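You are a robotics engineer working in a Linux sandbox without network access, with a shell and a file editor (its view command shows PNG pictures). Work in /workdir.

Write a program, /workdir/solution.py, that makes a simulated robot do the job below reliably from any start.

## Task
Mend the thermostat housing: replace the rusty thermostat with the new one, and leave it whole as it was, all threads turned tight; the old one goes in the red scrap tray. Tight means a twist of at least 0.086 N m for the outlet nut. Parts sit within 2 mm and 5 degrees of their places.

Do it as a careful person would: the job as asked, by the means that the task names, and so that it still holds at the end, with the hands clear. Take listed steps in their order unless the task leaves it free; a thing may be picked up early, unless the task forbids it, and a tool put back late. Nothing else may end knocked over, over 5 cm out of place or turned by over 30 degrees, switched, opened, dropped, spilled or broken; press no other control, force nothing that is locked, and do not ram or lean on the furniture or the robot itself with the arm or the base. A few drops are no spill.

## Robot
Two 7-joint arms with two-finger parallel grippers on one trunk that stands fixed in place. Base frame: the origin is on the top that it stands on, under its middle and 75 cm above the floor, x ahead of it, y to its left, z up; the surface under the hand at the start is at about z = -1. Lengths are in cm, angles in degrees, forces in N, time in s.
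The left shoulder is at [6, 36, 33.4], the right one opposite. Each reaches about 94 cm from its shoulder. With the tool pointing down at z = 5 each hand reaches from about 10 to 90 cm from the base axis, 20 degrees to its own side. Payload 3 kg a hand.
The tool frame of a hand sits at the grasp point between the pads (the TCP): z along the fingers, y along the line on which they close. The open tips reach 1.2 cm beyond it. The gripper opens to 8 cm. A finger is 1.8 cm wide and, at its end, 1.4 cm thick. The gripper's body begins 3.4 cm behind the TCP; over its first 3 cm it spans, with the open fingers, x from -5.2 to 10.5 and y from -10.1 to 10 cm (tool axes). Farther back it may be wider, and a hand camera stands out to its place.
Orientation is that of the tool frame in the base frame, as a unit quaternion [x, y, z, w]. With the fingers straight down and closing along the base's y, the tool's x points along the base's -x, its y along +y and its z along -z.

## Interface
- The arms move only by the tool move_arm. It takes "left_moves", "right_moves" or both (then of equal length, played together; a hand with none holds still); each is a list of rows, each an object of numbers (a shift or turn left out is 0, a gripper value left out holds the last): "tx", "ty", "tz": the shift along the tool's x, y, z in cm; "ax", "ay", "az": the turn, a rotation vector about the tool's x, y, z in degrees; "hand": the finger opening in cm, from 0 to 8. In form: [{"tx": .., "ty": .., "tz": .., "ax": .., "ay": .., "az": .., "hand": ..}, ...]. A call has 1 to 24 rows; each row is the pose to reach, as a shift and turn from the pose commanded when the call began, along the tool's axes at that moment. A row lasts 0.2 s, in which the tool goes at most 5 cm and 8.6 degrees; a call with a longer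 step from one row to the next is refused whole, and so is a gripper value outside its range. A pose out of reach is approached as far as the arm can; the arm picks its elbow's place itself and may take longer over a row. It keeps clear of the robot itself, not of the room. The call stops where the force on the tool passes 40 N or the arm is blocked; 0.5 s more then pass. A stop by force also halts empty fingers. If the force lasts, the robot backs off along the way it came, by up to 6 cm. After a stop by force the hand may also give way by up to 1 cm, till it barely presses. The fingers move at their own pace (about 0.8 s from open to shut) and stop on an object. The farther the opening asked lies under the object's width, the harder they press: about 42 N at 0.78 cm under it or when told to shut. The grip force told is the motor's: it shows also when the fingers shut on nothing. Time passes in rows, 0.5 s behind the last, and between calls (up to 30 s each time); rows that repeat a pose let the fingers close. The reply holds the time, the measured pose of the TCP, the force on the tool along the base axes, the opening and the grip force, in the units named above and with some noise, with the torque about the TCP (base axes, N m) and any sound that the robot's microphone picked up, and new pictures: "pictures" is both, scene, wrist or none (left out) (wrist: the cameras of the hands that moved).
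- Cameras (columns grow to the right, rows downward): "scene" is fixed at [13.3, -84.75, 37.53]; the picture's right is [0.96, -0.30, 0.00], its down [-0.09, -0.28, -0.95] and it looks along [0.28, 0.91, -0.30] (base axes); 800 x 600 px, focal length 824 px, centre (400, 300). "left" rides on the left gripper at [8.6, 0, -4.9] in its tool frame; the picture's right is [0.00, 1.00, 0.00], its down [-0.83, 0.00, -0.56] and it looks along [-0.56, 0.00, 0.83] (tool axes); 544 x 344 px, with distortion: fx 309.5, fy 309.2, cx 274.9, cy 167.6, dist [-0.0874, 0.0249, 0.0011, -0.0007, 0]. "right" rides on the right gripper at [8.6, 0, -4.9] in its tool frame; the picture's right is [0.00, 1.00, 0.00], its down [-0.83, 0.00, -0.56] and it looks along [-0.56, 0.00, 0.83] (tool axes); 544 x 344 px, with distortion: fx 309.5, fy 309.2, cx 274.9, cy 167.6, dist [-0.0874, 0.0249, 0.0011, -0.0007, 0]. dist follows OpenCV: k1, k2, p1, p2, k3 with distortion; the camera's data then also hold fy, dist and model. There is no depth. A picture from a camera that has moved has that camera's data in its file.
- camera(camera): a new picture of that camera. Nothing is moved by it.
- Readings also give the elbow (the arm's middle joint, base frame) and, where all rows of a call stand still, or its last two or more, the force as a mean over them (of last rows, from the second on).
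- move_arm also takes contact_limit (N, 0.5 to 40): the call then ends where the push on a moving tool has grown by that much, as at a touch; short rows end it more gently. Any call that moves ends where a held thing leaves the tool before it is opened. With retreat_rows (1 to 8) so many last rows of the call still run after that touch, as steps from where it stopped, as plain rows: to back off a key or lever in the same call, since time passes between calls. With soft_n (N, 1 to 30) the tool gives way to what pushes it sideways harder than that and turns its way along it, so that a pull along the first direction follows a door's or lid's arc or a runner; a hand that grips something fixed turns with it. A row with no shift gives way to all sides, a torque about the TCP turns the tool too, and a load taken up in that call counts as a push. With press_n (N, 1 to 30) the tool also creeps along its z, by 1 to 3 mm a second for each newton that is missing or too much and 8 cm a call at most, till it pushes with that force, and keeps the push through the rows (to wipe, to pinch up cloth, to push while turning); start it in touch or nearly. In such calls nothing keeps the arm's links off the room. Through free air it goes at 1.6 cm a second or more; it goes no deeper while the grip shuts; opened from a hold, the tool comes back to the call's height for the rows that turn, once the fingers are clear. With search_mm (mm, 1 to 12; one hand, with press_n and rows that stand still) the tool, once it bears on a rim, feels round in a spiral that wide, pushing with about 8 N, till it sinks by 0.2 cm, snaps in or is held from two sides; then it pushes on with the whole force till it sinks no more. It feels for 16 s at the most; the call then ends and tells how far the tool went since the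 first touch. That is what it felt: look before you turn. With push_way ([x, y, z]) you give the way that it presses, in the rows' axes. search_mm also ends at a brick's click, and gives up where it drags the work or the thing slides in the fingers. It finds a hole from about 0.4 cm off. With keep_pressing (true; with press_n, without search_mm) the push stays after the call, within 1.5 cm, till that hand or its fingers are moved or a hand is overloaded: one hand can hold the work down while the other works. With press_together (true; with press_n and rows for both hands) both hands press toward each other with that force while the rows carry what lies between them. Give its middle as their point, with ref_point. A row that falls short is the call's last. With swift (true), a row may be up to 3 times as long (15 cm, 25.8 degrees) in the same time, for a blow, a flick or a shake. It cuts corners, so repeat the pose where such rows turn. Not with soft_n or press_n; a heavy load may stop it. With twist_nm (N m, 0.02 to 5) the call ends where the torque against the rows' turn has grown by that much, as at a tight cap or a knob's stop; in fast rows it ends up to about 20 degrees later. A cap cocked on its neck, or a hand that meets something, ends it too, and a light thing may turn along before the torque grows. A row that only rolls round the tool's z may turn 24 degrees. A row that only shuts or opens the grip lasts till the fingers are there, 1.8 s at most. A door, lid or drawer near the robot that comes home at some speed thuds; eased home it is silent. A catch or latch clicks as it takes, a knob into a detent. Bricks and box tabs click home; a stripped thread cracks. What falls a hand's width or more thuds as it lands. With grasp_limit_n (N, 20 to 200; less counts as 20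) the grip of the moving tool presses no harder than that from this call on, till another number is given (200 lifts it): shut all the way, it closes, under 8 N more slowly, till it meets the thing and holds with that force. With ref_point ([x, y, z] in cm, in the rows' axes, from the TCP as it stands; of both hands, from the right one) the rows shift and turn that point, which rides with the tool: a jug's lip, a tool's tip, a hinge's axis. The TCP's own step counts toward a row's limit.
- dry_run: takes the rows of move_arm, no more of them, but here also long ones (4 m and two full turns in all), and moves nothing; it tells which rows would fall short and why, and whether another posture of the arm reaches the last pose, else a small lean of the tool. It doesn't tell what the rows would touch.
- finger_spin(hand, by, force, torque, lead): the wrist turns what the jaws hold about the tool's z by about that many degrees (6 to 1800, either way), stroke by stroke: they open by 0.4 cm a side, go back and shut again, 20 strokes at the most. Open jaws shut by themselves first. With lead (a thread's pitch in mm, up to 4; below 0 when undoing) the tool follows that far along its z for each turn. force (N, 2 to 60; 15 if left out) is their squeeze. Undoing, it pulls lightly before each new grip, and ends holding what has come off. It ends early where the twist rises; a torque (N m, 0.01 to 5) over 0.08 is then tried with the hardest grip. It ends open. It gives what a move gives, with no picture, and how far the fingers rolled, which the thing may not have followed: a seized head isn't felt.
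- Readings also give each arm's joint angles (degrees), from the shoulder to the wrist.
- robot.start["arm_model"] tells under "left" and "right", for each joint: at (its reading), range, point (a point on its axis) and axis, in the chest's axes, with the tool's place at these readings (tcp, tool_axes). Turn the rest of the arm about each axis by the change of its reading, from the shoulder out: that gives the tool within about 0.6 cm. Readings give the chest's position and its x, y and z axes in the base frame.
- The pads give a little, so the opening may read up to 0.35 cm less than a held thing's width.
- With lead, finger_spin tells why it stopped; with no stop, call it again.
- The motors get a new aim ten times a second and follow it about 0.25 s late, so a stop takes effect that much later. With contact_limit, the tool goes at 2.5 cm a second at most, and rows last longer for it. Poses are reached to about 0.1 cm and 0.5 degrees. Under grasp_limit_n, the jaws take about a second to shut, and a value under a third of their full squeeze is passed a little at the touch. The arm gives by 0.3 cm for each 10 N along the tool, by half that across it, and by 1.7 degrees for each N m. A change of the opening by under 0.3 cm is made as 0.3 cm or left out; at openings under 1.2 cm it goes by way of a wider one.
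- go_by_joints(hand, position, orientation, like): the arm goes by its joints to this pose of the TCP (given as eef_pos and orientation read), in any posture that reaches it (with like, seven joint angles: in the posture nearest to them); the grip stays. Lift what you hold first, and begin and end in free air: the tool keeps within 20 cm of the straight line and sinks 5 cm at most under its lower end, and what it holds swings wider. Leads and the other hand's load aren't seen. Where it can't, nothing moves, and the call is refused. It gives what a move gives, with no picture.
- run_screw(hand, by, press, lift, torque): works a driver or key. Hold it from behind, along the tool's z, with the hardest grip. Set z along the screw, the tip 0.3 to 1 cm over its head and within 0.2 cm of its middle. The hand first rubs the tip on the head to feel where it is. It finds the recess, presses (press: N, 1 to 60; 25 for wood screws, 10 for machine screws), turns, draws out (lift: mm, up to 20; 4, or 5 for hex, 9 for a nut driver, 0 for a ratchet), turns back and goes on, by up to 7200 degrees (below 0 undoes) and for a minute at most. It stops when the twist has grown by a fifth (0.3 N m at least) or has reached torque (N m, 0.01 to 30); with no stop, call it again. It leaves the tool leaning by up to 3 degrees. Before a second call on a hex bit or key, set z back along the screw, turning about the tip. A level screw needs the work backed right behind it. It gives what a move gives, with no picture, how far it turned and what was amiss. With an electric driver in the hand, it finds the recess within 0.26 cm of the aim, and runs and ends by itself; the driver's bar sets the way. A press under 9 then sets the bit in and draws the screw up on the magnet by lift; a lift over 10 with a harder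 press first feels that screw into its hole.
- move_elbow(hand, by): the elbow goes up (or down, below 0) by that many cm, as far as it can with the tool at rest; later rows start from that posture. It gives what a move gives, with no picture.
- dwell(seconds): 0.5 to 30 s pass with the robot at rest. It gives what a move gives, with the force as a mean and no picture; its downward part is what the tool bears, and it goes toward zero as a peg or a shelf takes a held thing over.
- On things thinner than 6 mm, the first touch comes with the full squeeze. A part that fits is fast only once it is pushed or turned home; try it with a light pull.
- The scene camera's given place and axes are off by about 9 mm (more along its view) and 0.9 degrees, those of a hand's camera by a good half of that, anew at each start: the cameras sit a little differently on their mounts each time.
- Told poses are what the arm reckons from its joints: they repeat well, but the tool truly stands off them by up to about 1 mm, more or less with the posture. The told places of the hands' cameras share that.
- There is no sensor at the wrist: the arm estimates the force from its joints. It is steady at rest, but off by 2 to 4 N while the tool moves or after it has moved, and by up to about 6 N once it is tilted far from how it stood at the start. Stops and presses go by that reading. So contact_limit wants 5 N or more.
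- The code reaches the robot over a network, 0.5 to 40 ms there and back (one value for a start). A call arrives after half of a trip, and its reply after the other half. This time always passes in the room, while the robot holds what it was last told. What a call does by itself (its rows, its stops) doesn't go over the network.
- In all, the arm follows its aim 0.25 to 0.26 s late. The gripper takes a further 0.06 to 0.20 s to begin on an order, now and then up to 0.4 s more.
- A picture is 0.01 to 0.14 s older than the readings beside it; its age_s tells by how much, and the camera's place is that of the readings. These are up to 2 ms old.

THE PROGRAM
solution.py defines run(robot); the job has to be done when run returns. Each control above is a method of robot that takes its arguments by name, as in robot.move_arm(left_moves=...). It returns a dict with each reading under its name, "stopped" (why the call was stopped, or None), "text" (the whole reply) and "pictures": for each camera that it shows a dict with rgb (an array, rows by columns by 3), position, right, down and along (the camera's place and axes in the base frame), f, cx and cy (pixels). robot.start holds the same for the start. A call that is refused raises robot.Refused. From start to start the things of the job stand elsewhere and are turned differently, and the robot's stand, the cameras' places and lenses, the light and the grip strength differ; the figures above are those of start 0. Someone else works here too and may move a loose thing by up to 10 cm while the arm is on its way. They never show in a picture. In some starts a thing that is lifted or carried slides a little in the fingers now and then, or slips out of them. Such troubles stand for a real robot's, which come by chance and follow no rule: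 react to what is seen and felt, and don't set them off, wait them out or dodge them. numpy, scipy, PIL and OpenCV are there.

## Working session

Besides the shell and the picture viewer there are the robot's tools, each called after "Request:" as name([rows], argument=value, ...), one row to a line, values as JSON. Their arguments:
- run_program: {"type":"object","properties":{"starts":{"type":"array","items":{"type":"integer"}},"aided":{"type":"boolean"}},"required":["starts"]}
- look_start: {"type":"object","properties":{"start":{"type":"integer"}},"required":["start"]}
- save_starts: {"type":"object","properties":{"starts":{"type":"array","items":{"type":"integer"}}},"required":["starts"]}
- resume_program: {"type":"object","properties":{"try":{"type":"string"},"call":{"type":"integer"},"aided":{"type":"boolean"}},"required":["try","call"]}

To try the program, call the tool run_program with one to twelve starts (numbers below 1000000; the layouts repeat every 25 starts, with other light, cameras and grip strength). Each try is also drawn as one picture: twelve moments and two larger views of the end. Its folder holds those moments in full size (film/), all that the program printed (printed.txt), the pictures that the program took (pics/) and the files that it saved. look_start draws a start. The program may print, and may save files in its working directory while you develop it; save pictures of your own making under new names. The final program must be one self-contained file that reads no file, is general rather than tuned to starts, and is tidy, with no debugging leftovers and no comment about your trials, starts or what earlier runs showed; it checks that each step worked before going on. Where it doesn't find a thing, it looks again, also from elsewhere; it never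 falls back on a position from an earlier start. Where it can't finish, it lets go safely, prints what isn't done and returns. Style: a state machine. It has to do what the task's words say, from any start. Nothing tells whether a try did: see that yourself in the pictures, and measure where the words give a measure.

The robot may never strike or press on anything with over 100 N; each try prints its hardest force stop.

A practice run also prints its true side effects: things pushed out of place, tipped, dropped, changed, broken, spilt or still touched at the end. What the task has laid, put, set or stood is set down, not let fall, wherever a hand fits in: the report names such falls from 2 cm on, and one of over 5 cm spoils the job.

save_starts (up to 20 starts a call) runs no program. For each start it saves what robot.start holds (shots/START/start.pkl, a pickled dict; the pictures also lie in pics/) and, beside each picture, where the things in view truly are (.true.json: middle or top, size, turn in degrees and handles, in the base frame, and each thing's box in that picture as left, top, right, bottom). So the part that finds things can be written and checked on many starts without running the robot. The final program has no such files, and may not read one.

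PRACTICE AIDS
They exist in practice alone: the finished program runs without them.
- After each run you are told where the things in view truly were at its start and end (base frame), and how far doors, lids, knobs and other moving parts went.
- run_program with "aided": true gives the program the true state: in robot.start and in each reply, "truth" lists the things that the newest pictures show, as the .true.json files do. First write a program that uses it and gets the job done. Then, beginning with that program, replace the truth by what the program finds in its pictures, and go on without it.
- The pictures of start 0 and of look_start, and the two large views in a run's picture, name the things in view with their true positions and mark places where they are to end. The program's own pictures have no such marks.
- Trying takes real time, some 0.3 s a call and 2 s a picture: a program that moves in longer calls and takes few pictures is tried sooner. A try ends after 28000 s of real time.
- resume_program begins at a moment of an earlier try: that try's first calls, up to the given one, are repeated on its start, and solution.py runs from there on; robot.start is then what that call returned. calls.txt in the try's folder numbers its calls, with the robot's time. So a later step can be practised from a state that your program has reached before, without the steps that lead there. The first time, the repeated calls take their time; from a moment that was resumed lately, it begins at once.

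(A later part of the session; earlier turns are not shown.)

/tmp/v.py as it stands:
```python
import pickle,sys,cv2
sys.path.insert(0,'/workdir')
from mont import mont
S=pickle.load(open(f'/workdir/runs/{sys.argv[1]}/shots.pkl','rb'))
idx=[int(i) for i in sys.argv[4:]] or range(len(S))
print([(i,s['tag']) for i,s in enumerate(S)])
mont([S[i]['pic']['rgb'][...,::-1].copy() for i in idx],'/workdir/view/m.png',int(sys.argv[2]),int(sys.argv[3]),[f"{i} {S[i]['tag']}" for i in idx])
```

```bash
cd /workdir && cat src/h_hand.py
```

```text
# ---------------------------------------------------------------- handling things

TIGHT_TWIST, WRENCH_SQUEEZE = 0.086, 26
# Where a part that does not go in is tried next, in steps of the play of its fit.
PECKS = np.vstack([np.zeros((2, 2)), heading(np.arange(6) * 60), 1.8 * heading(np.arange(10) * 36)])


def swept(pose, sweep):
    """The task of taking a pose and turning by the sweep to both sides."""
    return [pose, turned(pose, -sweep), turned(pose, sweep)] if sweep else [pose]


def grasp_pose(part, frame, yaw, tilt=0.0):
    """The pose that grasps a part which stands in this frame."""
    height = frame[2, 3] + part.grip.tips + abs(heading(tilt)) @ (1.2, 0.9)
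    return np.array([*frame[:2, 3], height, bearing(frame[:, 0]) + yaw, tilt])


def spin_nut(arm, flats):
    """Turn the nut between the open jaws by so many flats (above 0: undo), in strokes of 30 degrees to each side."""
    poses, openings, middle, way = [], [], arm.pose, np.sign(flats)
    for _ in range(abs(flats)):
        poses += [turned(middle, way * angle) for angle in (10, -10, -30)]
        for angle in (-30, -10, 10, 30, 30):
            poses.append(turned(raised(middle, way * PITCH * (angle + 30) / 360), way * angle))
        openings += [NUT_SLACK] * 3 + [NUT_PINCH] * 4 + [NUT_SLACK]
        middle = raised(middle, way * PITCH / 6)
    stopped = arm.play(poses + [turned(middle, way * 15), middle], openings, grasp_limit_n=200)
    if stopped:
        raise Trouble(f'the nut cannot be turned: {stopped}')


def wrench_nut(arm, first, last):
    """One firm stroke between two angles that also holds the housing down. Returns the twist if the nut sticks fast.

    A nut that sticks pries the jaws apart, so their squeeze limits the twist. That is read as its drop when they open.
    """
    middle, twist = arm.pose, 0.0
    arm.move(turned(middle, first), opening=NUT_SLACK, turn=20)
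    narrowest = arm.jaws(0, WRENCH_SQUEEZE)
    if narrowest < NUT_PINCH:
        raise Trouble('there is no nut between the jaws')
    arm.move(raised(arm.pose, -0.55), step=0.07)
    for pose in subdivide([arm.pose, turned(arm.pose, last - first)], 1, 15):
        arm.move(pose)
        narrowest = min(narrowest, arm.gap)
        if last < first and arm.gap > narrowest + 0.05:
            twist = arm.twist
            arm.jaws(NUT_SLACK)
            twist -= arm.twist
            break
    else:
        arm.move(raised(arm.pose, 0.4), step=0.2)
        arm.jaws(NUT_SLACK)
    arm.move(raised(middle, PITCH * (last - first) / 360 * (not twist)))
    return twist


class Fitter(Bench):
    """Picks things up and puts them down."""

    def look(self, arm=None):
        picture = super().look(arm)
        if self.held:
            self.check_hold(picture)
        return picture

    def check_hold(self, picture):
        """See that the part is still in the jaws, and whether it has slid there."""
        arm, part = self.arm, self.held
        if arm.gap < part.grip.width - 0.35:
            self.let_go(frame_at((*part.place[:2], self.table)))
            raise Trouble(f'the {part.name} has slipped out of the fingers')
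        expected, wide = part.frame, part.radius > 2
        freedom = 0.3 * wide, 0.1 * wide, 0.3, wide, 8 * wide, 3 * wide
        share = align([picture], part, self.things, freedom, arm.pose[3], reaches=(16, 10, 6, 4, 3, 2))
        if share > 0.55 and np.linalg.norm(carried(part.frame - expected, part.corners), axis=1).max() > 0.12:
            self.hold = np.linalg.inv(arm.frame) @ part.frame
        part.frame = arm.frame @ self.hold

    def reach(self, part, grips, sweep=0, extra=lambda arm: 0.0):
        """Put the open jaws round a part, in the easiest of the grips (yaw, tilt). Returns which one that is."""
        host = self.host(part)
        above = part.corners[:, 2].max() - part.grip.tips + 0.5
        for _ in range(5):
            tasks = [swept(grasp_pose(part, self.frame(part), *grip), sweep) for grip in grips]
            index = self.approach(tasks, part.grip.opening, host, extra)
            if not self.arm.calibrated:
                self.calibrate(host)
            elif self.find(host):
                self.arm.move(raised(grasp_pose(part, self.frame(part), *grips[index]), above), step=1.5)
                if self.find(host):
                    pose = grasp_pose(part, self.frame(part), *grips[index])
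                    self.arm.settle(raised(pose, above), 0.08)
                    self.arm.move(pose, step=0.4, contact_limit=14)
                    self.arm.settle(pose, 0.06)
                    return index
        raise Trouble(f'the {part.name} does not stay in one place')

    def grasp(self, part):
        """Shut the jaws on a part, which draws it to their middle, and see where along the pads it lies."""
        arm, host = self.arm, self.host(part)
        if abs(arm.jaws(0) - part.grip.width) > 0.25:
            raise Trouble(f'the jaws missed the {part.name}')
        part.frame = self.frame(part)
        if host is part:
            self.things.remove(part)
        else:
            host.bear({other: frame for other, frame in host.parts.items() if other is not part})
        turn = (arm.pose[3] - part.yaw) * part.alike_all_round
        hold = np.linalg.inv(arm.frame) @ part.frame @ frame_at(0, turn - wrap(turn, part.period))
        hold[1, 3] = 0
        part.frame = arm.frame @ hold
        if align([self.look()], part, self.things, (0.2, 0, 0, 0, 0, 0), arm.pose[3]) > 0.7:
            hold = np.linalg.inv(arm.frame) @ part.frame
        self.held, self.hold = part, hold

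    def let_go(self, frame, host=None):
        """The held part now stands in a frame, by itself or relative to a host."""
        part, self.held = self.held, None
        if host:
            host.bear({**host.parts, part: frame})
        else:
            part.frame = frame
            self.things.append(part)

    def lift(self, height):
        self.arm.move(raised(self.arm.pose, height), step=0.6)
        self.look()

    def carrying_pose(self, frame):
        """The tool pose that brings the held part into a frame."""
        return pose_of(frame @ np.linalg.inv(self.hold))

    def fetch(self, part, goals=(), host=None, clearance=1.0, sweep=0.0, upright=False):
        """Pick a part up, if possible in a grip that also gets it to one of the goal frames on a host.

        Returns whether it does. Upright: the tool may not be tilted at the goal.
        """
        grips = np.array(list(product(part.grip.yaws, part.grip.tilts if self.host(part) is part else [0])))
        kinds, kind_of = np.unique(grips * (not part.alike_all_round, 1), axis=0, return_inverse=True)

        @cache
        def onward(arm):
            costs = HOPELESS * upright * (kinds[:, 1] != 0)
            if goals:
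                tasks = np.array([swept(grasp_pose(part, goal, *kind), sweep) for goal in goals for kind in kinds])
                costs += self.rate(arm, tasks, spare=host)[0].reshape(len(goals), -1).min(0)
            return np.minimum(costs, 2 * AWKWARD)[kind_of.ravel()]

        index = self.reach(part, grips, extra=lambda arm: onward(arm) + abs(grips[:, 1]) / 5)
        self.grasp(part)
        self.lift(clearance)
        return onward(self.arm)[index] < 2 * AWKWARD

    def hover(self, host, seats, height, sweep=0.0):
        """Bring the held part to a height over one of the seats on a host, best the first. Returns that seat."""
        for _ in range(4):
            tasks = [swept(self.carrying_pose(host.frame @ seat), sweep) for seat in seats]
            seat = seats[self.approach(tasks, None, host, lambda arm: 4.0 * (np.arange(len(seats)) > 0))]
            if self.find(host):
                self.arm.move(raised(self.carrying_pose(host.frame @ seat), height), step=1.0)
                if self.find(host):
                    return seat
        raise Trouble(f'the {host.name} does not stay in one place')

    def sinks_to(self, pose):
        """Lower the held part a little beyond a pose. Returns whether nothing held it up before that."""
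        self.arm.go(raised(pose, -0.12), step=0.1)
        return self.arm.position[2] < pose[2] + 0.18

    def lower(self, frame):
        """Lower the held part the last bit, till it stands in a frame."""
        if not any(self.sinks_to(self.carrying_pose(frame)) for _ in range(2)):
            if self.arm.position[2] > self.carrying_pose(frame)[2] + 0.5:
                raise Trouble(f'the {self.held.name} does not come down')

    def release(self, frame, host=None):
        arm, opening = self.arm, self.held.grip.opening
        self.let_go(frame, host)
        arm.move(raised(arm.pose, 0.1))
        arm.jaws(opening)
        arm.move(raised(arm.pose, 3.5), step=1.0)

    def set_down(self, frames, extra=0.0):
        """Stand the held part on the table, in the easiest of the frames."""
        part, tasks = self.held, [[self.carrying_pose(frame)] for frame in frames]
        frame = frames[self.approach(tasks, part.grip.opening, extra=lambda arm: extra)]
        self.check_bare(frame[:3, 3], self.look())
        self.arm.move(raised(self.carrying_pose(frame), 0.6), step=1.0, contact_limit=14)
        self.look()
        self.lower(frame)
        self.release(frame)
        self.find(part)

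    def check_bare(self, place, picture):
        """See that nothing unknown stands where the held part is to go."""
        for thing in self.things:
            picture.hide_thing(thing)
        picture.clear = cv2.erode(picture.clear, np.ones((15, 15)))
        cells = self.cells()
        taken = (plan_view([picture], cells, ['table'])[0] < 0.05) & self.bare
        if np.sum(taken & (np.linalg.norm(cells - place, axis=2) < self.held.radius + 2)) > self.held.radius:
            self.bare &= ~taken
            raise Trouble(f'something stands where the {self.held.name} was to go')

    def park(self, takers=()):
        """Stand the held part on a free piece of the table, if possible where these arms can take it from above."""
        part, yaws = self.held, range(0, 360, 60)
        near = HUB if takers else (self.arm.position + HUB) / 2
        frames = [frame_at(place, part.yaw + yaw)
                  for place in self.free_places(part, 1.0 + 2.0 / part.radius, near, 24) for yaw in yaws]
        tasks = np.array([[grasp_pose(part, frame, 0)] for frame in frames])
        costs = [self.rate(arm, tasks)[0].reshape(-1, len(yaws)).min(1).repeat(len(yaws)) for arm in takers]
        self.set_down(frames, np.minimum(costs, 2 * AWKWARD).sum(0))

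    def insert(self, host, seats, depth, play, sweep=0.0):
        """Push the held part home into one of the seats on a host. Returns that seat."""
        seat = self.hover(host, seats, depth + 0.4, sweep)
        for peck in PECKS:
            pose = self.carrying_pose(host.frame @ seat) + (*play * peck, 0, 0, 0)
            self.arm.settle(raised(pose, depth + 0.15), play / 3)
            if all(self.sinks_to(raised(pose, height)) for height in (depth - 0.5, 0) if height >= 0):
                self.look()
                return seat
            self.arm.move(raised(pose, depth + 0.4), step=0.4)
            if not self.find(host):
                break
        raise Trouble(f'the {self.held.name} does not go into its place')

    def sits(self, part, picture):
        """Whether a picture shows a part where it belongs on its host."""
        host = self.host(part)
        if not self.sees(host, picture):
            return False
        part.frame = seat = self.frame(part)
        hiding = [Thing(other.name, other.solids, self.frame(other)) for other in host.parts if other is not part]
        wide = part.radius > 2
        share = align([picture], part, hiding, (0.3 * wide, 0.3 * wide, 0.3, 4 * wide, 4 * wide, 4))
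        off = np.linalg.norm(carried(part.frame - seat, part.corners.mean(0)))
        return share > 0.4 and off < 0.2 and part.lean < 3.5

    def check_still(self, host):
        """See that a host has not turned along with a nut."""
        before = host.frame
        if not self.sees(host, self.look()) or angle_between(before, host.frame) > 8:
            self.homes.setdefault(host, before)
            raise Trouble(f'the {host.name} turns along with a nut')

    def note_turn(self, nut, flats):
        host = self.host(nut)
        frame = host.parts[nut].copy()
        frame[2, 3] = max(frame[2, 3] + flats * PITCH / 6, NUT_SEAT)
        host.bear({**host.parts, nut: frame})
        self.check_still(host)

    def screw(self, nut, flats):
        """Run the nut between the open jaws up (above 0) or down its stud."""
        for count in np.diff(np.linspace(0, flats, 2 + abs(flats) // 12).round().astype(int)):
            spin_nut(self.arm, count)
            self.note_turn(nut, count)

    def free_hand(self):
        """Put down what the hand holds, or let go of what it touches, and lift it clear."""
        if self.held:
            self.park()
        else:
            self.arm.jaws(min(self.arm.gap + 0.7, 8))
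            self.arm.move(raised(self.arm.pose, 4), step=1.0)
```

```bash
cd /workdir && cat src/i_job.py; cat dev/log.py; cat /tmp/sub.py
```

```text
# ---------------------------------------------------------------- the job

class State(Enum):
    SURVEY = auto()
    CALIBRATE = auto()
    UNDO_NUT = auto()
    REMOVE_OUTLET = auto()
    SCRAP_OLD = auto()
    FIT_NEW = auto()
    FIT_OUTLET = auto()
    FIT_NUT = auto()
    TIGHTEN_NUT = auto()
    PUT_BACK = auto()
    INSPECT = auto()
    RECOVER = auto()
    GIVE_UP = auto()
    DONE = auto()


# Rounds of views for the left hand; the right hand takes their mirror images.
SURVEY_VIEWS = [[(36, 30, 42, -60, 0), (36, 30, 42, -120, 0), (36, 30, 42, -180, 0)],
                [(36, 24, 42, -155, -22), (36, 24, 42, -30, -22)],
                [(32, 40, 42, 0, 0), (32, 40, 42, 40, -15)]]
NECK_GRIP, BODY_GRIP = Grip(8.8, 3.26, 5.0), Grip(4.3, 6.92, 8.0, (0, 180), (0,))
NUT_SWEEP, THREAD_START, LAST_FLATS = 38, 8, 9
UNSCREWED = frame_at((0, 0, THREAD_FLATS * PITCH / 6), THREAD_START)
PATIENCE = 6


class Job:
    """The state machine: each state's method does one step, checks it and returns the next state."""

    def __init__(self, robot):
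        thermostat_grip = Grip(3.15, 1.97, 3.6)
        self.housing = Thing('housing', HOUSING, grip=NECK_GRIP)
        self.outlet = Thing('outlet', OUTLET, period=120, grip=Grip(3.6, 3.26, 5.0))
        self.nuts = [Thing('nut', NUT, period=60, grip=Grip(0.3, 1.27, 2.2, range(0, 360, 60))) for _ in STUDS]
        self.old = Thing('rusty thermostat', thermostat_solids('brown', 'brown'), period=ROUND, grip=thermostat_grip)
        self.new = Thing('new thermostat', thermostat_solids('grey', 'rubber'), period=ROUND, grip=thermostat_grip)
        self.tray = Thing('scrap tray', TRAY, period=180)
        self.leaflet = Thing('leaflet', LEAFLET)
        self.seats = {nut: frame_at((*stud, NUT_SEAT), bearing(-stud)) for nut, stud in zip(self.nuts, STUDS)}
        self.seats[self.outlet] = frame_at((0, 0, OUTLET_SEAT))
        self.seats[self.old] = frame_at((0, 0, THERMOSTAT_SEAT))
        self.housing.bear(dict(self.seats))
        self.bench = Fitter(robot, [self.housing, self.tray, self.leaflet, self.new])
        self.twists = {}
        self.interrupted, self.failures = None, Counter()

    def survey(self):
        """Find the housing, the tray, the leaflet and the new thermostat."""
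        bench, pictures, missing = self.bench, [], list(self.bench.things)
        for views in SURVEY_VIEWS:
            for arm in bench.arms:
                arm.move([*arm.pose[:2], 42, *arm.pose[3:]], opening=8)
                for view in views:
                    arm.move(np.multiply(view, (1, arm.sign, 1, arm.sign, 1)))
                    pictures.append(bench.look(arm))
                seat_camera([picture for picture in pictures if picture.arm is arm])
            for thing in list(missing):
                frames = [frame_at((18, 0, bench.table), yaw) for yaw in range(0, thing.period, 10)]
                found = [other for other in bench.things if other not in missing]
                if spot(pictures, thing, frames, (40, 60), found, count=16, rise=0.3) > 0.22:
                    missing.remove(thing)
            if not missing:
                bench.set_table(self.housing.place[2])
                bench.map_table(pictures)
                return State.CALIBRATE
        raise Trouble('not found: ' + ', '.join(thing.name for thing in missing))

    def calibrate(self):
        """Begin with the arm that stands farther from the housing."""
        bench = self.bench
        bench.take_up(max(bench.arms, key=lambda arm: -arm.sign * self.housing.place[1]))
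        bench.calibrate(self.housing)
        bench.set_table(self.housing.place[2])
        return State.UNDO_NUT

    def nut_costs(self, frames, change):
        """What it costs to turn the hardest nut with the housing in each of the frames, at a price for changing arms."""
        bench = self.bench
        tasks = np.array([swept(grasp_pose(nut, frame @ self.seats[nut], yaw), NUT_SWEEP)
                          for frame in frames for nut in self.nuts for yaw in (0, 180)])
        costs = [bench.rate(arm, tasks, spare=self.housing)[0] + change * (arm is not bench.arm) for arm in bench.arms]
        return np.reshape(costs, (2, len(frames), 3, 2)).min(3).max(2).min(0)

    def make_room(self, grip, bearable):
        """Where the hands have too little room to turn the nuts, stand the housing in the open."""
        bench, housing = self.bench, self.housing
        here = self.nut_costs([housing.frame], 0)[0]
        if here > bearable:
            places = bench.free_places(housing, 0.0, (housing.place + HUB) / 2, 24)
            moves = list(product(places, (0, -25, 25, -50, 50)))
            frames = [frame_at(place, housing.yaw + turn) for place, turn in moves]
            effort = [np.linalg.norm(place - housing.place) / 8 + abs(turn) / 40 for place, turn in moves]
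            costs = self.nut_costs(frames, 2) + effort
            if costs.min() < here - 2:
                self.move_housing(grip, frames[costs.argmin()])

    def move_housing(self, grip, goal):
        bench, housing = self.bench, self.housing
        housing.grip = grip
        bench.fetch(housing, [goal], housing)
        bench.homes.setdefault(housing, frame_at((*housing.place[:2], bench.table), housing.yaw))
        bench.set_down([goal])

    def flats_up(self, nut):
        """By how many flats a nut on its stud is undone."""
        return round((self.housing.parts[nut][2, 3] - NUT_SEAT) / PITCH * 6)

    def reach_nut(self, nut):
        self.bench.reach(nut, [(0, 0), (180, 0)], NUT_SWEEP, lambda arm: np.array([0, 4]))

    def undo_nut(self):
        """Take one nut off and stand it on the table."""
        bench, housing = self.bench, self.housing
        nut = next((nut for nut in self.nuts if nut in housing.parts), None)
        if not nut:
            return State.REMOVE_OUTLET
        self.make_room(NECK_GRIP, AWKWARD / 2)
        self.reach_nut(nut)
        arm = bench.arm
        if not self.flats_up(nut):
            wrench_nut(arm, 0, 30)
        bench.screw(nut, THREAD_FLATS + 1 - self.flats_up(nut))
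        for _ in range(24):
            middle = arm.pose
            arm.move(turned(middle, -30))
            arm.jaws(0)
            arm.move(turned(middle, THREAD_START))
            if not arm.is_held_back():
                break
            arm.move(turned(middle, 30))
            arm.jaws(NUT_SLACK)
            arm.move(raised(middle, PITCH / 6))
        else:
            raise Trouble('a nut does not come off')
        housing.bear({**housing.parts, nut: self.seats[nut] @ UNSCREWED})
        bench.grasp(nut)
        bench.lift(1.0)
        bench.park()
        return State.UNDO_NUT

    def remove_outlet(self):
        """Draw the outlet off its studs and stand it on the table."""
        if self.outlet in self.housing.parts:
            self.bench.fetch(self.outlet, clearance=4.0)
            self.bench.park()
        return State.SCRAP_OLD

    def bring(self, part, host, seats, **options):
        """Take a part in a grip that gets it to one of the seats on a host, by way of the table if need be."""
        for _ in range(3):
            goals = [host.frame @ seat for seat in seats]
            if self.bench.fetch(part, goals, host, upright=host is self.housing, **options):
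                return
            self.bench.park(self.bench.arms)
        raise Trouble(f'no grip gets the {part.name} to the {host.name}')

    def is_scrapped(self):
        """Whether the hand camera shows the rusty thermostat in the scrap tray."""
        self.bench.find(self.tray)
        inside = np.stack(np.meshgrid(np.arange(-6.0, 7), np.arange(-4.0, 5), 2.5), -1)[:, :, 0]
        return np.sum(plan_view([self.bench.look()], carried(self.tray.frame, inside), ['rust'])[0] > 0.4) >= 5

    def scrap_old(self):
        """Stand the rusty thermostat in the scrap tray."""
        bench, tray = self.bench, self.tray
        if self.old in self.housing.parts or not self.is_scrapped():
            seats = [frame_at((x, 0, TRAY_FLOOR), yaw) for x in (0, -2, 2) for yaw in self.old.grip.yaws]
            self.bring(self.old, tray, seats, clearance=3.5)
            seat = bench.hover(tray, seats, 0.6)
            bench.lower(tray.frame @ seat)
            bench.release(seat, tray)
            if not self.is_scrapped():
                raise Trouble('the rusty thermostat is not in the scrap tray')
        return State.FIT_NEW

    def fit(self, part, seats, depth):
        bench = self.bench
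        bench.release(bench.insert(self.housing, seats, depth, 0.14), self.housing)
        if not bench.sits(part, bench.look()):
            raise Trouble(f'the {part.name} does not sit right')

    def fit_new(self):
        """Seat the new thermostat."""
        seats = [frame_at((0, 0, THERMOSTAT_SEAT), yaw) for yaw in self.new.grip.yaws]
        self.bring(self.new, self.housing, seats)
        self.fit(self.new, seats, 0.45)
        return State.FIT_OUTLET

    def fit_outlet(self):
        """Slide the outlet back over the studs."""
        seats = [self.seats[self.outlet]]
        if self.outlet not in self.housing.parts:
            self.make_room(BODY_GRIP, 1.5 * AWKWARD)
        self.bring(self.outlet, self.housing, seats)
        self.fit(self.outlet, seats, STUD_TOP - OUTLET_SEAT)
        return State.FIT_NUT

    def fit_nut(self):
        """Start one nut on its thread."""
        bench, housing = self.bench, self.housing
        nut = next((nut for nut in self.nuts if nut not in self.twists), None)
        if not nut or nut in housing.parts:
            return State.TIGHTEN_NUT if nut else State.PUT_BACK
        seats = [self.seats[nut] @ UNSCREWED @ frame_at(0, yaw) for yaw in (0, 180)]
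        self.bring(nut, housing, seats, sweep=NUT_SWEEP)
        bench.insert(housing, seats, 0.4, 0.09, NUT_SWEEP)
        arm = bench.arm
        middle = turned(raised(arm.pose, 0.1), -THREAD_START)
        arm.move(turned(middle, -30))
        if not arm.is_held_back():
            raise Trouble('a nut has not caught its thread')
        bench.let_go(seats[0] @ frame_at(0, -THREAD_START), housing)
        arm.jaws(NUT_SLACK)
        arm.move(middle)
        return State.TIGHTEN_NUT

    def tighten_nut(self):
        """Run the started nut down and turn it till the twist says that it is tight."""
        bench = self.bench
        nut = next(nut for nut in self.nuts if nut not in self.twists)
        if np.linalg.norm(bench.arm.position - grasp_pose(nut, bench.frame(nut), 0)[:3]) > 0.5:
            self.reach_nut(nut)
        bench.screw(nut, min(LAST_FLATS - self.flats_up(nut), 0))
        for _ in range(3 * LAST_FLATS):
            twist = wrench_nut(bench.arm, 30, -30)
            bench.note_turn(nut, -1)
            if twist > 1.2 * TIGHT_TWIST:
                break
        else:
            raise Trouble('a nut does not get tight')
        self.housing.bear({**self.housing.parts, nut: self.seats[nut]})
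        bench.arm.move(raised(bench.arm.pose, 3.5), step=1.0)
        if not bench.sits(nut, bench.look()):
            raise Trouble('a nut does not bear on the outlet')
        self.twists[nut] = twist
        return State.FIT_NUT

    def put_back(self):
        """Return the housing to where it was taken from."""
        if self.housing in self.bench.homes:
            self.move_housing(NECK_GRIP, self.bench.homes[self.housing])
        return State.INSPECT

    def inspect(self):
        self.bench.withdraw()
        print('Done. Twists of the nuts:', ', '.join(f'{twist:.2f} N m' for twist in self.twists.values()))
        return State.DONE

    def recover(self):
        """Empty the hand, then take the interrupted step up again."""
        if not self.bench.arm or self.failures[self.interrupted] > PATIENCE:
            return State.GIVE_UP
        self.bench.free_hand()
        return self.interrupted

    def give_up(self):
        """Let go safely and tell what is left."""
        if self.bench.arm:
            with suppress(Trouble, self.bench.robot.Refused):
                self.bench.free_hand()
                self.bench.withdraw()
        left = [state.name.lower() for state in State if self.interrupted.value <= state.value <= State.INSPECT.value]
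        print('Not done:', ', '.join(left).replace('_', ' '))
        return State.DONE

    def work(self, state):
        while state is not State.DONE:
            try:
                state = getattr(self, state.name.lower())()
            except (Trouble, self.bench.robot.Refused) as trouble:
                print(f'{state.name}: {trouble}')
                if state is not State.RECOVER:
                    self.interrupted = state
                self.failures[self.interrupted] += 1
                state = State.RECOVER


def run(robot):
    Job(robot).work(State.SURVEY)


# ================================================================ development layer
import pickle, time, os, traceback, functools
cv2.setNumThreads(1)
np.set_printoptions(precision=2, suppress=True, linewidth=220)
RESUME = None
def PATCH(job): pass
class Proxy:
    def __init__(s, robot): s.r, s.start, s.Refused, s.n, s.clock, s.truth = robot, robot.start, robot.Refused, 0, 0, []
    def __getattr__(s, name):
        def call(**kw):
            s.n += 1
            rep = getattr(s.r, name)(**kw)
            s.clock = rep.get('clock', s.clock)
            if rep.get('truth'): s.truth = rep['truth']
            if name in ('move_arm', 'go_by_joints'):
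                ex = ' | '.join(l for l in rep['text'].split('\n') if not l.startswith(('clock', 'left', 'right', 'chest')))
                if rep['stopped'] or 'sound' in ex.lower() or 'hear' in ex.lower(): say('!!', name, ex[:300])
            if name == 'dry_run' and 'fall short' in rep['text']: say('dry:', rep['text'][:160].replace('\n', ' '))
            return rep
        return call
NUT_IN_JAWS = np.array([[-1, 0, 0, 0], [0, 1, 0, 0], [0, 0, -1, 1.5], [0, 0, 0, 1.0]])
P = None; DEPTH = 0; LOOKS = []
def say(*a): print(f'{P.n:4d} {P.clock:6.0f}', ' ' * DEPTH, *[round(float(x), 2) if isinstance(x, float) else x for x in a], flush=True)
NAMES = {'housing': 'thermostat housing', 'outlet': 'water outlet', 'nut': 'outlet nut', 'scrap tray': 'red scrap tray'}
def truth_of(thing, frame=None):
    frame = thing.frame if frame is None else frame
    T = [np.array([*t.get('centre', t.get('top')), t['yaw'], t.get('tilt', 0)]) for t in P.truth if t['name'] == NAMES.get(thing.name, thing.name)]
    if not T: return ''
    t = min(T, key=lambda t: np.linalg.norm(t[:3] - frame[:3, 3]))
    mid = {'housing': (-.63, -.43, 4.2), 'outlet': (1.25, 0, 3), 'nut': (0, 0, .55), 'scrap tray': (0, 0, 1.5), 'leaflet': (9.65, 0, 13.25)}.get(thing.name, (0, 0, 2.08))
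    return f'err {carried(frame, np.array(mid)) - t[:3]} {wrap(bearing(frame[:, 0]) - t[3] - 90, thing.period):.1f} tilt {t[4]:.0f}'
def trace(cls, name, after=None, before=None):
    f = getattr(cls, name) if cls else globals()[name]
    @functools.wraps(f)
    def g(*a, **k):
        global DEPTH
        if before: say(name, *before(*a, **k))
        DEPTH += 1
        try: r = f(*a, **k)
        except Trouble as e:
            if not getattr(e, 'told', 0): e.told = 1; say('TROUBLE in', name, e)
            raise
        finally: DEPTH -= 1
        if after:
            out = after(r, *a, **k)
            if out is not None: say(name, *out)
        return r
    if cls: setattr(cls, name, g)
    else: globals()[name] = g
LAST = {}
def _al(r, pics, thing, *a, **k): LAST['share'], LAST['frame'] = r, thing.frame
trace(None, 'align', _al)
trace(None, 'spot', lambda r, p, t, *a, **k: (t.name, r, t.place, t.yaw, t.lean, truth_of(t)))
trace(None, 'seat_camera', lambda r, p: (p[0].arm.side, p[0].arm.mount[:3]))
def _look(r, b, *a):
    LOOKS.append(dict(n=P.n, side=r.arm.side, frame=r.arm.frame, gap=r.arm.gap, mount=r.arm.mount, colour=r.arm.table_colour, truth=P.truth, joints=[x.joints for x in b.arms],
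                      things=[(t.name, t.frame, [(q.name, f) for q, f in t.parts.items()]) for t in b.around(None)], held=bool(b.held)))
trace(Bench, 'look', _look)
trace(Bench, 'sees', lambda r, b, t, p: (t.name, r, LAST['share'], t.place, t.yaw, truth_of(t)))
def _rate(r, b, arm, *a, **k): LAST.setdefault('cost', []).append(f'{arm.side[0]}{r[0].min():.0f}')
trace(Bench, 'rate', _rate)
trace(Bench, 'approach', lambda r, b, tasks, *a, **k: (b.arm.side, b.arm.pose, 'cost', *LAST.pop('cost'), 'q', b.arm.joints.round()))
trace(Bench, 'take_up', before=lambda b, arm: (arm.side,))
trace(Bench, 'calibrate', lambda r, b, t: (LAST['share'], b.arm.mount[:3], np.degrees(b.arm.mount[3:]), t.place, truth_of(t)))
trace(Arm, 'settle', lambda r, a, pose, tol: (a.position - pose[:3], wrap(pose_of(a.frame) - pose)[3:], 'F', a.force))
trace(Fitter, 'grasp', lambda r, b, part: (part.name, b.arm.gap, b.arm.reply[b.arm.side + '_grasp_force'], b.hold[:3, 3], 'F', b.arm.force))
def _hold(r, b, pic):
    f = np.linalg.inv(b.arm.frame) @ LAST['frame']
    return (b.held.name, LAST['share'], 'gap', b.arm.gap, 'fit', f[:3, 3], Rotation.from_matrix(f[:3, :3] @ LAST['hold'][:3, :3].T).as_rotvec(degrees=True).round(1), 'hold', LAST['hold'][:3, 3], 'SLID' if b.hold is not LAST['hold'] else '', truth_of(b.held))
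_ch = Fitter.check_hold
def _ch2(b, pic):
    LAST['hold'] = b.hold
    return _ch(b, pic)
Fitter.check_hold = _ch2
trace(Fitter, 'check_hold', _hold)
def _move(r, a, *path, **k):
    if k.get('step', 9) <= 0.2: return (a.position - a.pose[:3], 'F', a.force, a.gap)
trace(Arm, 'go', _move)
def _play(r, a, poses, openings=None, **k):
    if len(poses) == 1 and openings is None: LAST.setdefault('steps', []).append(f'{a.gap:.2f}/{a.twist:.2f}')
trace(Arm, 'play', _play)
trace(Fitter, 'sits', lambda r, b, part, pic: (part.name, r, LAST['share'], carried(part.frame - b.frame(part), part.corners.mean(0)), part.lean, truth_of(part, b.frame(part))))
def _pt(r, arm, a, b):
    n = Thing('nut', NUT, arm.frame @ NUT_IN_JAWS, 60)
    return (b - a, r, *LAST.pop('steps', [])[-16:], truth_of(n), 'hyaw', [t['yaw'] for t in P.truth if 'housing' in t['name']])
_wr = wrench_nut
def wrench_nut(*a, **k):
    LAST.pop('steps', 0)
    return _wr(*a, **k)
trace(None, 'wrench_nut', _pt)
trace(None, 'plan_view', lambda r, p, pts, paints: (int((r[0] > .4).sum()), r[0].max()) if paints == ['rust'] else None)
class Saver(pickle.Pickler):
    def persistent_id(s, o): return 'robot' if o is P else o.__name__ if isinstance(o, type) and globals().get(o.__name__) is o and o.__name__ != 'Counter' else None
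class Loader(pickle.Unpickler):
    def persistent_load(s, i): return P if i == 'robot' else globals()[i]
def _state(state):
    def before(job):
        with open(f'ck{P.n}.pkl', 'wb') as f: Saver(f).dump((job, state.name))
        pickle.dump(LOOKS, open('looks.pkl', 'wb'))
        return ('=========', f'cpu {time.process_time():.0f}')
    return before
for _s in State:
    if hasattr(Job, _s.name.lower()): trace(Job, _s.name.lower(), before=_state(_s))
_run = run
def run(robot):
    global P
    P = Proxy(robot)
    try:
        if RESUME:
            P.n = RESUME[1]
            job, name = Loader(open(f'/workdir/runs/{RESUME[0]}/ck{RESUME[1]}.pkl', 'rb')).load()
            PATCH(job)
            job.work(State[name])
        else: _run(P)
    except Exception: print(traceback.format_exc()[-1500:])
    pickle.dump(LOOKS, open('looks.pkl', 'wb'))
    say('END')
_print = print
def print(*a, flush=False):
    with open('log.txt', 'a') as f: _print(*a, file=f)
    if not flush: _print(*a)
import os; os.chdir('/workdir')
def sub(f,a,b,n=1):
    s=open(f).read(); assert s.count(a)>=1,(f,a); open(f,'w').write(s.replace(a,b) if n==0 else s.replace(a,b,n))
def cut(f,a,b,new):
    s=open(f).read(); i=s.index(a); j=s.index(b,i+1) if b else len(s); open(f,'w').write(s[:i]+new+s[j:])
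```

```bash
cd /workdir && cat dev/off.py dev/v.py dev/z.py dev/tr.sh; cat /tmp/t5.py; ls runs | tail -40; ls runs/034_start211 | head -30; cat dev/layouts.py; head -c 1200 dev/layouts.json
```

```text
import pickle, sys, time, glob, json
sys.path.insert(0,'/workdir')
from mont import mont
for _f in sorted(glob.glob('/workdir/src/*.py')): exec(compile(open(_f).read(),_f,'exec'))
np.set_printoptions(precision=2,suppress=True,linewidth=200)
NUT_IN_JAWS = np.array([[-1, 0, 0, 0], [0, 1, 0, 0], [0, 0, -1, 1.5], [0, 0, 0, 1.0]])
class FakeRobot:
    class Refused(Exception): pass
    def __init__(s):
        s.start={'stopped':None}
        for side in SIDES:
            T=link_frames(READY,side)[7]
            s.start.update({side+'_eef_pos':T[:3,3],side+'_orientation':Rotation.from_matrix(T[:3,:3]).as_quat(),side+'_joint angles':READY,side+'_finger_gap':8,side+'_wrist_force':[0,0,0],side+'_ft_torque':[0,0,0]})
def run_dir(run): return sorted(glob.glob(f'/workdir/runs/{run}'))[-1]
def looks(run): return pickle.load(open(run_dir(run)+'/looks.pkl','rb'))
def fresh(name):
    J=Job(FakeRobot()); t=next(t for t in [J.housing,J.outlet,J.old,J.new,J.tray,J.leaflet,*J.nuts] if t.name==name); t.bear({}); return t
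def look(run,n):
    L=looks(run); k=int(np.argmin([abs(l['n']-n) for l in L])); l=L[k]; f=sorted((f for f in glob.glob(run_dir(run)+'/pics/*.png') if '/000_' not in f),key=lambda f:int(f.split('/')[-1].split('_')[0]))[k][:-4]
    shot=json.load(open(f+'.json')); shot['rgb']=cv2.imread(f+'.png')[...,::-1]
    arm=Arm(FakeRobot(),l['side']); arm.frame,arm.gap,arm.mount,arm.table_colour=l['frame'],l['gap'],l['mount'],l['colour']
    body=MAST_CAPSULES+[c for q,s in zip(l['joints'],SIDES) for c in placed_capsules(q,s,3 if s==l['side'] else 7)]
    T=[]
    for name,fr,parts in l['things']:
        t=fresh(name); t.frame=fr; t.bear({fresh(a):b for a,b in parts})
        if fr is not None: T.append(t)
    return Picture(shot,arm,body),T,l
class Loader(pickle.Unpickler):
    def persistent_load(s,i): return FakeRobot() if i=='robot' else globals()[i]
def ck(run,n): return Loader(open(f'{run_dir(run)}/ck{n}.pkl','rb')).load()[0]
COL=dict(table=(160,80,20),grey=(170,170,170),black=(20,20,20),brass=(0,220,255),rust=(20,70,140),green=(0,200,0),red=(0,0,220))
def classes(p): return np.uint8(sum(p.odds[k][...,None]*np.array(COL[k]) for k in COL))
def draw(p,things,k=1.5,reach=3):
    im=cv2.resize(np.uint8(np.clip((p.rgb[...,::-1]/255)**0.8*255,0,255)),None,fx=k,fy=k,interpolation=cv2.INTER_CUBIC)
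    A=[*things,p.fingers]
    for t in A:
        pts,st,pa=p.outline(t,[o for o in A if o is not t],4.0)
        if len(pts):
            m,s=p.edges(pts,st,pa,reach)
            for u,mi,si in zip(p.pixels(pts),m,s):
                cv2.circle(im,tuple(np.int32(np.round(((u+.5)*k-.5)*8))),10 if k>1.5 else 6,(0,255,0) if si>.15 and abs(mi)<1.2 else (0,0,255) if si>.15 else (255,0,255),-1,cv2.LINE_AA,3)
    return im
# v.py cols width run:n[c|r] ...
exec(open('/workdir/dev/off.py').read())
ims=[];lab=[]
for a in sys.argv[3:]:
    if ':' in a: run,a=a.split(':')
    p,T,l=look(run,int(a.rstrip('cr'))); lab.append(f"{run[4:]} {l['n']}")
    ims.append(classes(p) if a[-1]=='c' else np.uint8(p.rgb[...,::-1]).copy() if a[-1]=='r' else draw(p,T,int(sys.argv[2])/544))
    if a[-1]=='c': print(l['n'],l['colour'],p.arm.table_colour)
mont(ims,'/workdir/view/m.png',int(sys.argv[1]),int(sys.argv[2]),lab)
# z.py cols run:n ...   zoom on the fingertips
exec(open('/workdir/dev/off.py').read())
ims=[];lab=[]
for a in sys.argv[2:]:
    if ':' in a: run,a=a.split(':')
    p,T,l=look(run,int(a.rstrip('cr'))); lab.append(f"{run[4:]} {l['n']}")
    k=4; im=draw(p,T,k) if a[-1]!='r' else cv2.resize(np.uint8(np.clip((p.rgb[...,::-1]/255)**0.7*255,0,255)),None,fx=k,fy=k,interpolation=cv2.INTER_CUBIC)
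    u,v=np.int32(p.pixels(carried(p.arm.frame,np.array([0,0,1.1])))*k)
    ims.append(im[max(v-160,0):v+160,u-200:u+200].copy())
mont(ims,'/workdir/view/m.png',int(sys.argv[1]),400,lab)
#!/bin/bash
# tr.sh run k before after : the log round the k-th trouble
f=/workdir/runs/$1/log.txt; n=$(grep -n "TROUBLE" $f | sed -n "$2p" | cut -d: -f1); sed -n "$((n>$3?n-$3:1)),$((n+$4))p" $f | sed "s,head pan[^|]*| ,,; s,; the commanded.*,," | cut -c1-${5:-170}
exec(open('/workdir/dev/off.py').read())
np.set_printoptions(precision=0)
L=json.load(open('/workdir/dev/layouts.json'))
X={'13':(-10,3.3,180),'23':(-12.8,-8.8,174),'57':(-10.8,4.2,178)}
for k,v in L.items():
    J=Job(FakeRobot()); b=J.bench; b.table=-.6; z=-.6
    J.housing.frame=frame_at((*v['c'],z),v['yaw']+90); J.new.frame=frame_at((*v['new'],z))
    t=v['tray'] or {'22':[15,15,-90],'24':[20,25,-90]}[k]; J.tray.frame=frame_at((*t[:2],z),t[2])
    if v['leaf']: l=v['leaf']; J.leaflet.frame=frame_at((*(l[:2]-9.65*heading(l[2]+90)),z),l[2]+90)
    else: J.leaflet.frame=frame_at((*X[k][:2],z),X[k][2])
    o=f'{k:3s} nuts '+f'{J.nut_costs([J.housing.frame],0)[0]:4.0f}'
    J.housing.bear({})
    for name,frames,host in (('new',[J.new.frame],J.new),('tray',[J.tray.frame@frame_at((x,0,.4)) for x in (0,-2.5,2.5)],J.tray),('h',[J.housing.frame@J.seats[J.old]],J.housing)):
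        o+=' | '+name
        for a in b.arms:
            tilts=(0,) if name=='h' else (0,-15,15,30,42)
            c=b.rate(a,np.array([[grasp_pose(J.new,f,y,t)] for t in tilts for f in frames for y in range(0,360,20)]),3.6,host)[0].reshape(len(tilts),-1).min(1)
            o+=' '+a.side[0]+' '.join(f'{x:2.0f}' if x<100 else ' -' for x in c)
    print(o)
026_start3
027_start15
028_start10
028_start15
028_start17
028_start18
028_start23
028_start5
028_start6
028_start8
029_start6
030_start5
031_start5
032_start5
033_start101
033_start103
033_start106
033_start114
033_start119
033_start120
033_start126
033_start128
033_start131
033_start139
033_start144
033_start145
034_start204
034_start205
034_start206
034_start209
034_start210
034_start211
034_start213
034_start215
034_start216
034_start217
034_start222
034_start237
035_start209
036_start6
calls.txt
ck0.pkl
ck14.pkl
ck140.pkl
ck151.pkl
ck210.pkl
ck225.pkl
ck229.pkl
ck231.pkl
ck236.pkl
ck238.pkl
ck243.pkl
ck245.pkl
ck250.pkl
ck252.pkl
ck267.pkl
ck269.pkl
ck274.pkl
ck276.pkl
ck281.pkl
ck283.pkl
ck298.pkl
ck33.pkl
ck84.pkl
ck88.pkl
ck90.pkl
film
film.png
log.txt
looks.pkl
LAY = {"0": {"c": [21.3, -6.3], "yaw": -86.0, "new": [22.6, -26.7], "tray": [17.3, 9.8, -78.0], "leaf": [49.9, -9.6, -67.0]}, "1": {"c": [20.5, -11.4], "yaw": -72.0, "new": [33.2, -25.9], "tray": [15.0, 21.2, -80.0], "leaf": [50.0, -8.7, -75.0]}, "2": {"c": [19.9, -11.3], "yaw": -105.0, "new": [22.9, -30.5], "tray": [19.8, 11.5, -87.0], "leaf": [47.7, -26.1, -80.0]}, "3": {"c": [11.8, 16.5], "yaw": -48.0, "new": [16.4, -3.9], "tray": [25.7, 36.3, -96.0], "leaf": [51.0, 16.9, -84.0]}, "4": {"c": [22.1, -21.2], "yaw": -59.0, "new": [27.1, -37.0], "tray": [17.6, 10.2, -77.0], "leaf": [43.4, -2.7, -66.0]}, "5": {"c": [18.8, 12.2], "yaw": -154.0, "new": [10.3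, -10.1], "tray": [29.1, 39.6, -105.0], "leaf": [44.5, -4.2, -107.0]}, "6": {"c": [7.5, -13.8], "yaw": -22.0, "new": [26.5, -10.4], "tray": [11.4, 13.3, -81.0], "leaf": [44.8, -17.0, -87.0]}, "57": {"c": [18.0, 17.1], "yaw": 42.0, "new": [2.8, 17.6], "tray": [4.4, -14.3, 84.0], "leaf": None}, "8": {"c": [21.1, -2.3], "yaw": -116.0, "new": [11.7, -22.4], "tray": [19.6, 18.7, -88.0], "leaf": [44.7, 0.2, -85.0]}, "9": {"c": [22.6, -11.1], "yaw": -99.0, "new": [9.5, -22.5], "tray": [24.7, 16.0, -99.0], "leaf": [48.5, -13.6, -91.0]}, "10": {"c": [10.3, 17.8], "yaw": -31.0, "new": [15.1, -2.2], "tray": [22.1, 38.9, -92.0], "leaf": [49.5, 12.5, -83.0]}, "11": {"c": [22.3, -17.9], "yaw": -42.0, "new": [7.0, -11.3], "tray": [21.3, 19.6, -93.0], "leaf": [45.1, -4.1, -90.0]}, "37": {"c": [8.7, 17.2], "yaw": -68.0, "new": [11.5, -7.4], "tray": [24.6, 41.8, -98.0], "leaf": [49.6, 22.5, -104.0]}, "13": {"c": [18.5, 17.9], "yaw": 43.0, "new": [0.6, 16.2], "tray": [10.4, -11.9, 91.0], "leaf": None}, "38": {"c": [11.5, -17.5], "yaw": -137.0, "new": [29.4, -15.9], "tray": [19.6, 12.3, -89.0], "leaf": [49.3, -2.8, -90.0]}, "14": {"c": [16.2, -17.3], "yaw": -125.0, "new": [32.4, -11.2], "tray": [23.3, 26.6, -94.0], "leaf": [52.5, 8.3, -91.0]}, "15": {"c": [9.8, -19.4], "yaw": -67.0, "new": [24.4, -46.2], "tray": [21.1, 7.2, -102.0], "leaf": [44.0, -22.3, -95.0]}, "16": {"c": [18.7, -11.6], "yaw": -146.0, "new": [18.9, -29.1], "tray": [20.5, 8.0, -93.0], "leaf": [47.3, -20.4, -91.0]}, "17": {"c": [16.2, 11.1], "yaw": -120.0, "new": [11.5, -20.8], "tray": [25.6, 29.3, -103.0], "leaf": [44.2, -12.4, -106.0]}, "18": {"c": [10.8, -16.9], "yaw": -101.0, "new": [20.4, 6.1], "tray": [13.8, 19.0, -81.0], "leaf": [45.0, 2.6, -78.0]}, "19": {"c": [16.7, 14.3], "yaw": -68.0, "new": [20.6, -4.9], "tray":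 [27.3, 36.6, -101.0], "leaf": [48.7, -5.7, -100.0]}, "20": {"c": [20.8, -4.6], "yaw": -100.0, "new": [21.8, -21.1], "tray": [20.6, 20.0, -90.0], "leaf": [46.0, -7.5, -86.0]}, "21": {"c": [22.4, -8.3], "yaw": -112.0, "new": [3.1, -16.3], "tray": [19.8, 18.9, -90.0], "leaf": [43.8, 4.1, -86.0]}, "22": {"c": [20.4, -18.9], "yaw": -153.0, "new": [22.0, -38.8], "tray": None, "leaf": [42.9, -1.2, -81.0]}, "23": {"c": [16.1, 10.0], "yaw": 119.0, "new": [-1.4, 19.8], "tray": [3.3, -13.8, -173.0], "leaf": None}, "24": {"c": [23.9, -3.3], "yaw": -78.0, "new": [13.0, -22.4], "tray": None, "leaf": [46.0, 0.0, -101.0]}}
{"0": {"c": [21.3, -6.3], "yaw": -86.0, "new": [22.6, -26.7], "tray": [17.3, 9.8, -78.0], "leaf": [49.9, -9.6, -67.0]}, "1": {"c": [20.5, -11.4], "yaw": -72.0, "new": [33.2, -25.9], "tray": [15.0, 21.2, -80.0], "leaf": [50.0, -8.7, -75.0]}, "2": {"c": [19.9, -11.3], "yaw": -105.0, "new": [22.9, -30.5], "tray": [19.8, 11.5, -87.0], "leaf": [47.7, -26.1, -80.0]}, "3": {"c": [11.8, 16.5], "yaw": -48.0, "new": [16.4, -3.9], "tray": [25.7, 36.3, -96.0], "leaf": [51.0, 16.9, -84.0]}, "4": {"c": [22.1, -21.2], "yaw": -59.0, "new": [27.1, -37.0], "tray": [17.6, 10.2, -77.0], "leaf": [43.4, -2.7, -66.0]}, "5": {"c": [18.8, 12.2], "yaw": -154.0, "new": [10.3, -10.1], "tray": [29.1, 39.6, -105.0], "leaf": [44.5, -4.2, -107.0]}, "6": {"c": [7.5, -13.8], "yaw": -22.0, "new": [26.5, -10.4], "tray": [11.4, 13.3, -81.0], "leaf": [44.8, -17.0, -87.0]}, "57": {"c": [18.0, 17.1], "yaw": 42.0, "new": [2.8, 17.6], "tray": [4.4, -14.3, 84.0], "leaf": null}, "8": {"c": [21.1, -2.3], "yaw": -116.0, "new": [11.7, -22.4], "tray": [19.6, 18.7, -88.0], "leaf": [44.7, 0.2, -85.0]}, "9": {"c": [22.6, -11.1], "yaw": -99.0, "new": [9.5, -22.5], "tray": [24.7, 16.0, -99.0], "leaf": [48.5, -13.6, -91.0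]}, "10": {"c
```

View /workdir/start0/pics/000_scene.png

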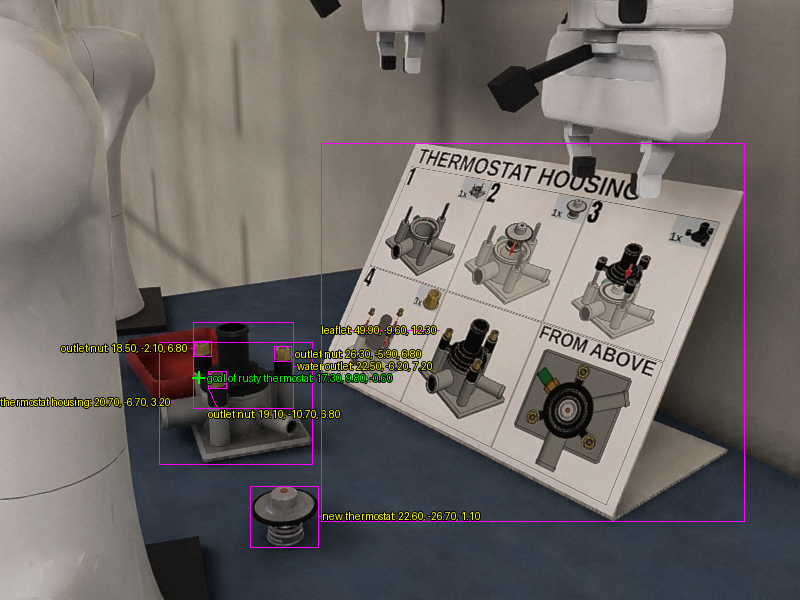

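```bash
cd /workdir && grep -l "left the tool\|slipped" runs/*/log.txt; for f in $(grep -l "left the tool\|slipped" runs/*/log.txt); do echo == $f; grep -n -B5 -A1 "!! move_arm.*left the tool" $f | sed "s,head pan[^|]*| ,,; s,; the commanded.*,," | cut -c1-190; done | head -120
```

```text
runs/034_start206/log.txt
runs/034_start211/log.txt
== runs/034_start206/log.txt
155- 350    682   sees outlet True 0.86 [40.08 27.93 -0.08] -136.55 err [-0.13 -0.03  0.02] -0.5 tilt 0
156- 354    684   settle [-0.04 -0.04 -0.03] [-0.02  0.49] F [-0.8  0.4  1.2]
157- 358    689   settle [-0.03  0.05 -0.03] [-0.02  0.49] F [ 0.7 -0.1  0.7]
158- 360    690   grasp outlet 3.26 29.0 [0.01 0.   4.74] F [-0.1 -0.1  0.7]
159- 362    691   check_hold outlet 0.81 gap 3.26 fit [0.01 0.03 4.8 ] [ 0.   0.  -0.1] hold [0.01 0.   4.74]  err [-0.09 -0.05  0.08] -0.5 tilt 0
160: 364    692      !! move_arm stopped in row 4 (right hand): the held thing left the tool
161- 364    692    TROUBLE in approach the right arm stopped: stopped in row 4 (right hand): the held thing left the tool
== runs/034_start211/log.txt
29-  72    175   sees housing True 0.89 [ 22.54 -17.95  -0.87] 50.09 err [ 0.07 -0.01  0.13] 0.1 tilt 0
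30-  76    180   go [-0.01  0.01  0.03] F [0.8 1.  0.6] 1.22
31-  77    182   go [-0.01  0.    0.  ] F [0.1 0.3 2. ] 1.22
32-  79    182   grasp nut 1.22 42.9 [ 0.1  -0.    1.53] F [0.2 0.3 2.3]
33-  81    183   check_hold nut 0.96 gap 1.22 fit [0.1  0.   1.57] [ 0. -0. -0.] hold [ 0.1  -0.    1.53]  err [0.   0.02 0.08] 1.1 tilt 0
34:  84    190      !! move_arm heard: thud | stopped in row 16 (left hand): the held thing left the tool
35-  84    190    TROUBLE in approach the left arm stopped: stopped in row 16 (left hand): the held thing left the tool
--
94- 214    514   sees housing True 0.87 [ 22.57 -18.05  -0.87] 50.84 err [0.1  0.09 0.13] -0.2 tilt 0
95- 216    515   sees housing True 0.88 [ 22.56 -18.02  -0.87] 50.78 err [0.1  0.12 0.13] -0.2 tilt 0
96- 217    516   settle [-0.03 -0.02 -0.05] [ 0.18 -0.25] F [ 1.6 -0.3  2.8]
97- 222    521   settle [ 0.02 -0.    0.04] [ 0.18 -0.25] F [0.1 0.2 1.9]
98- 224    522   grasp outlet 3.19 43.0 [0.03 0.   4.85] F [0.  0.3 1.7]
99: 225    524     !! move_arm stopped in row 7 (left hand): the held thing left the tool
100- 225    524   TROUBLE in remove_outlet the left arm stopped: stopped in row 7 (left hand): the held thing left the tool
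```

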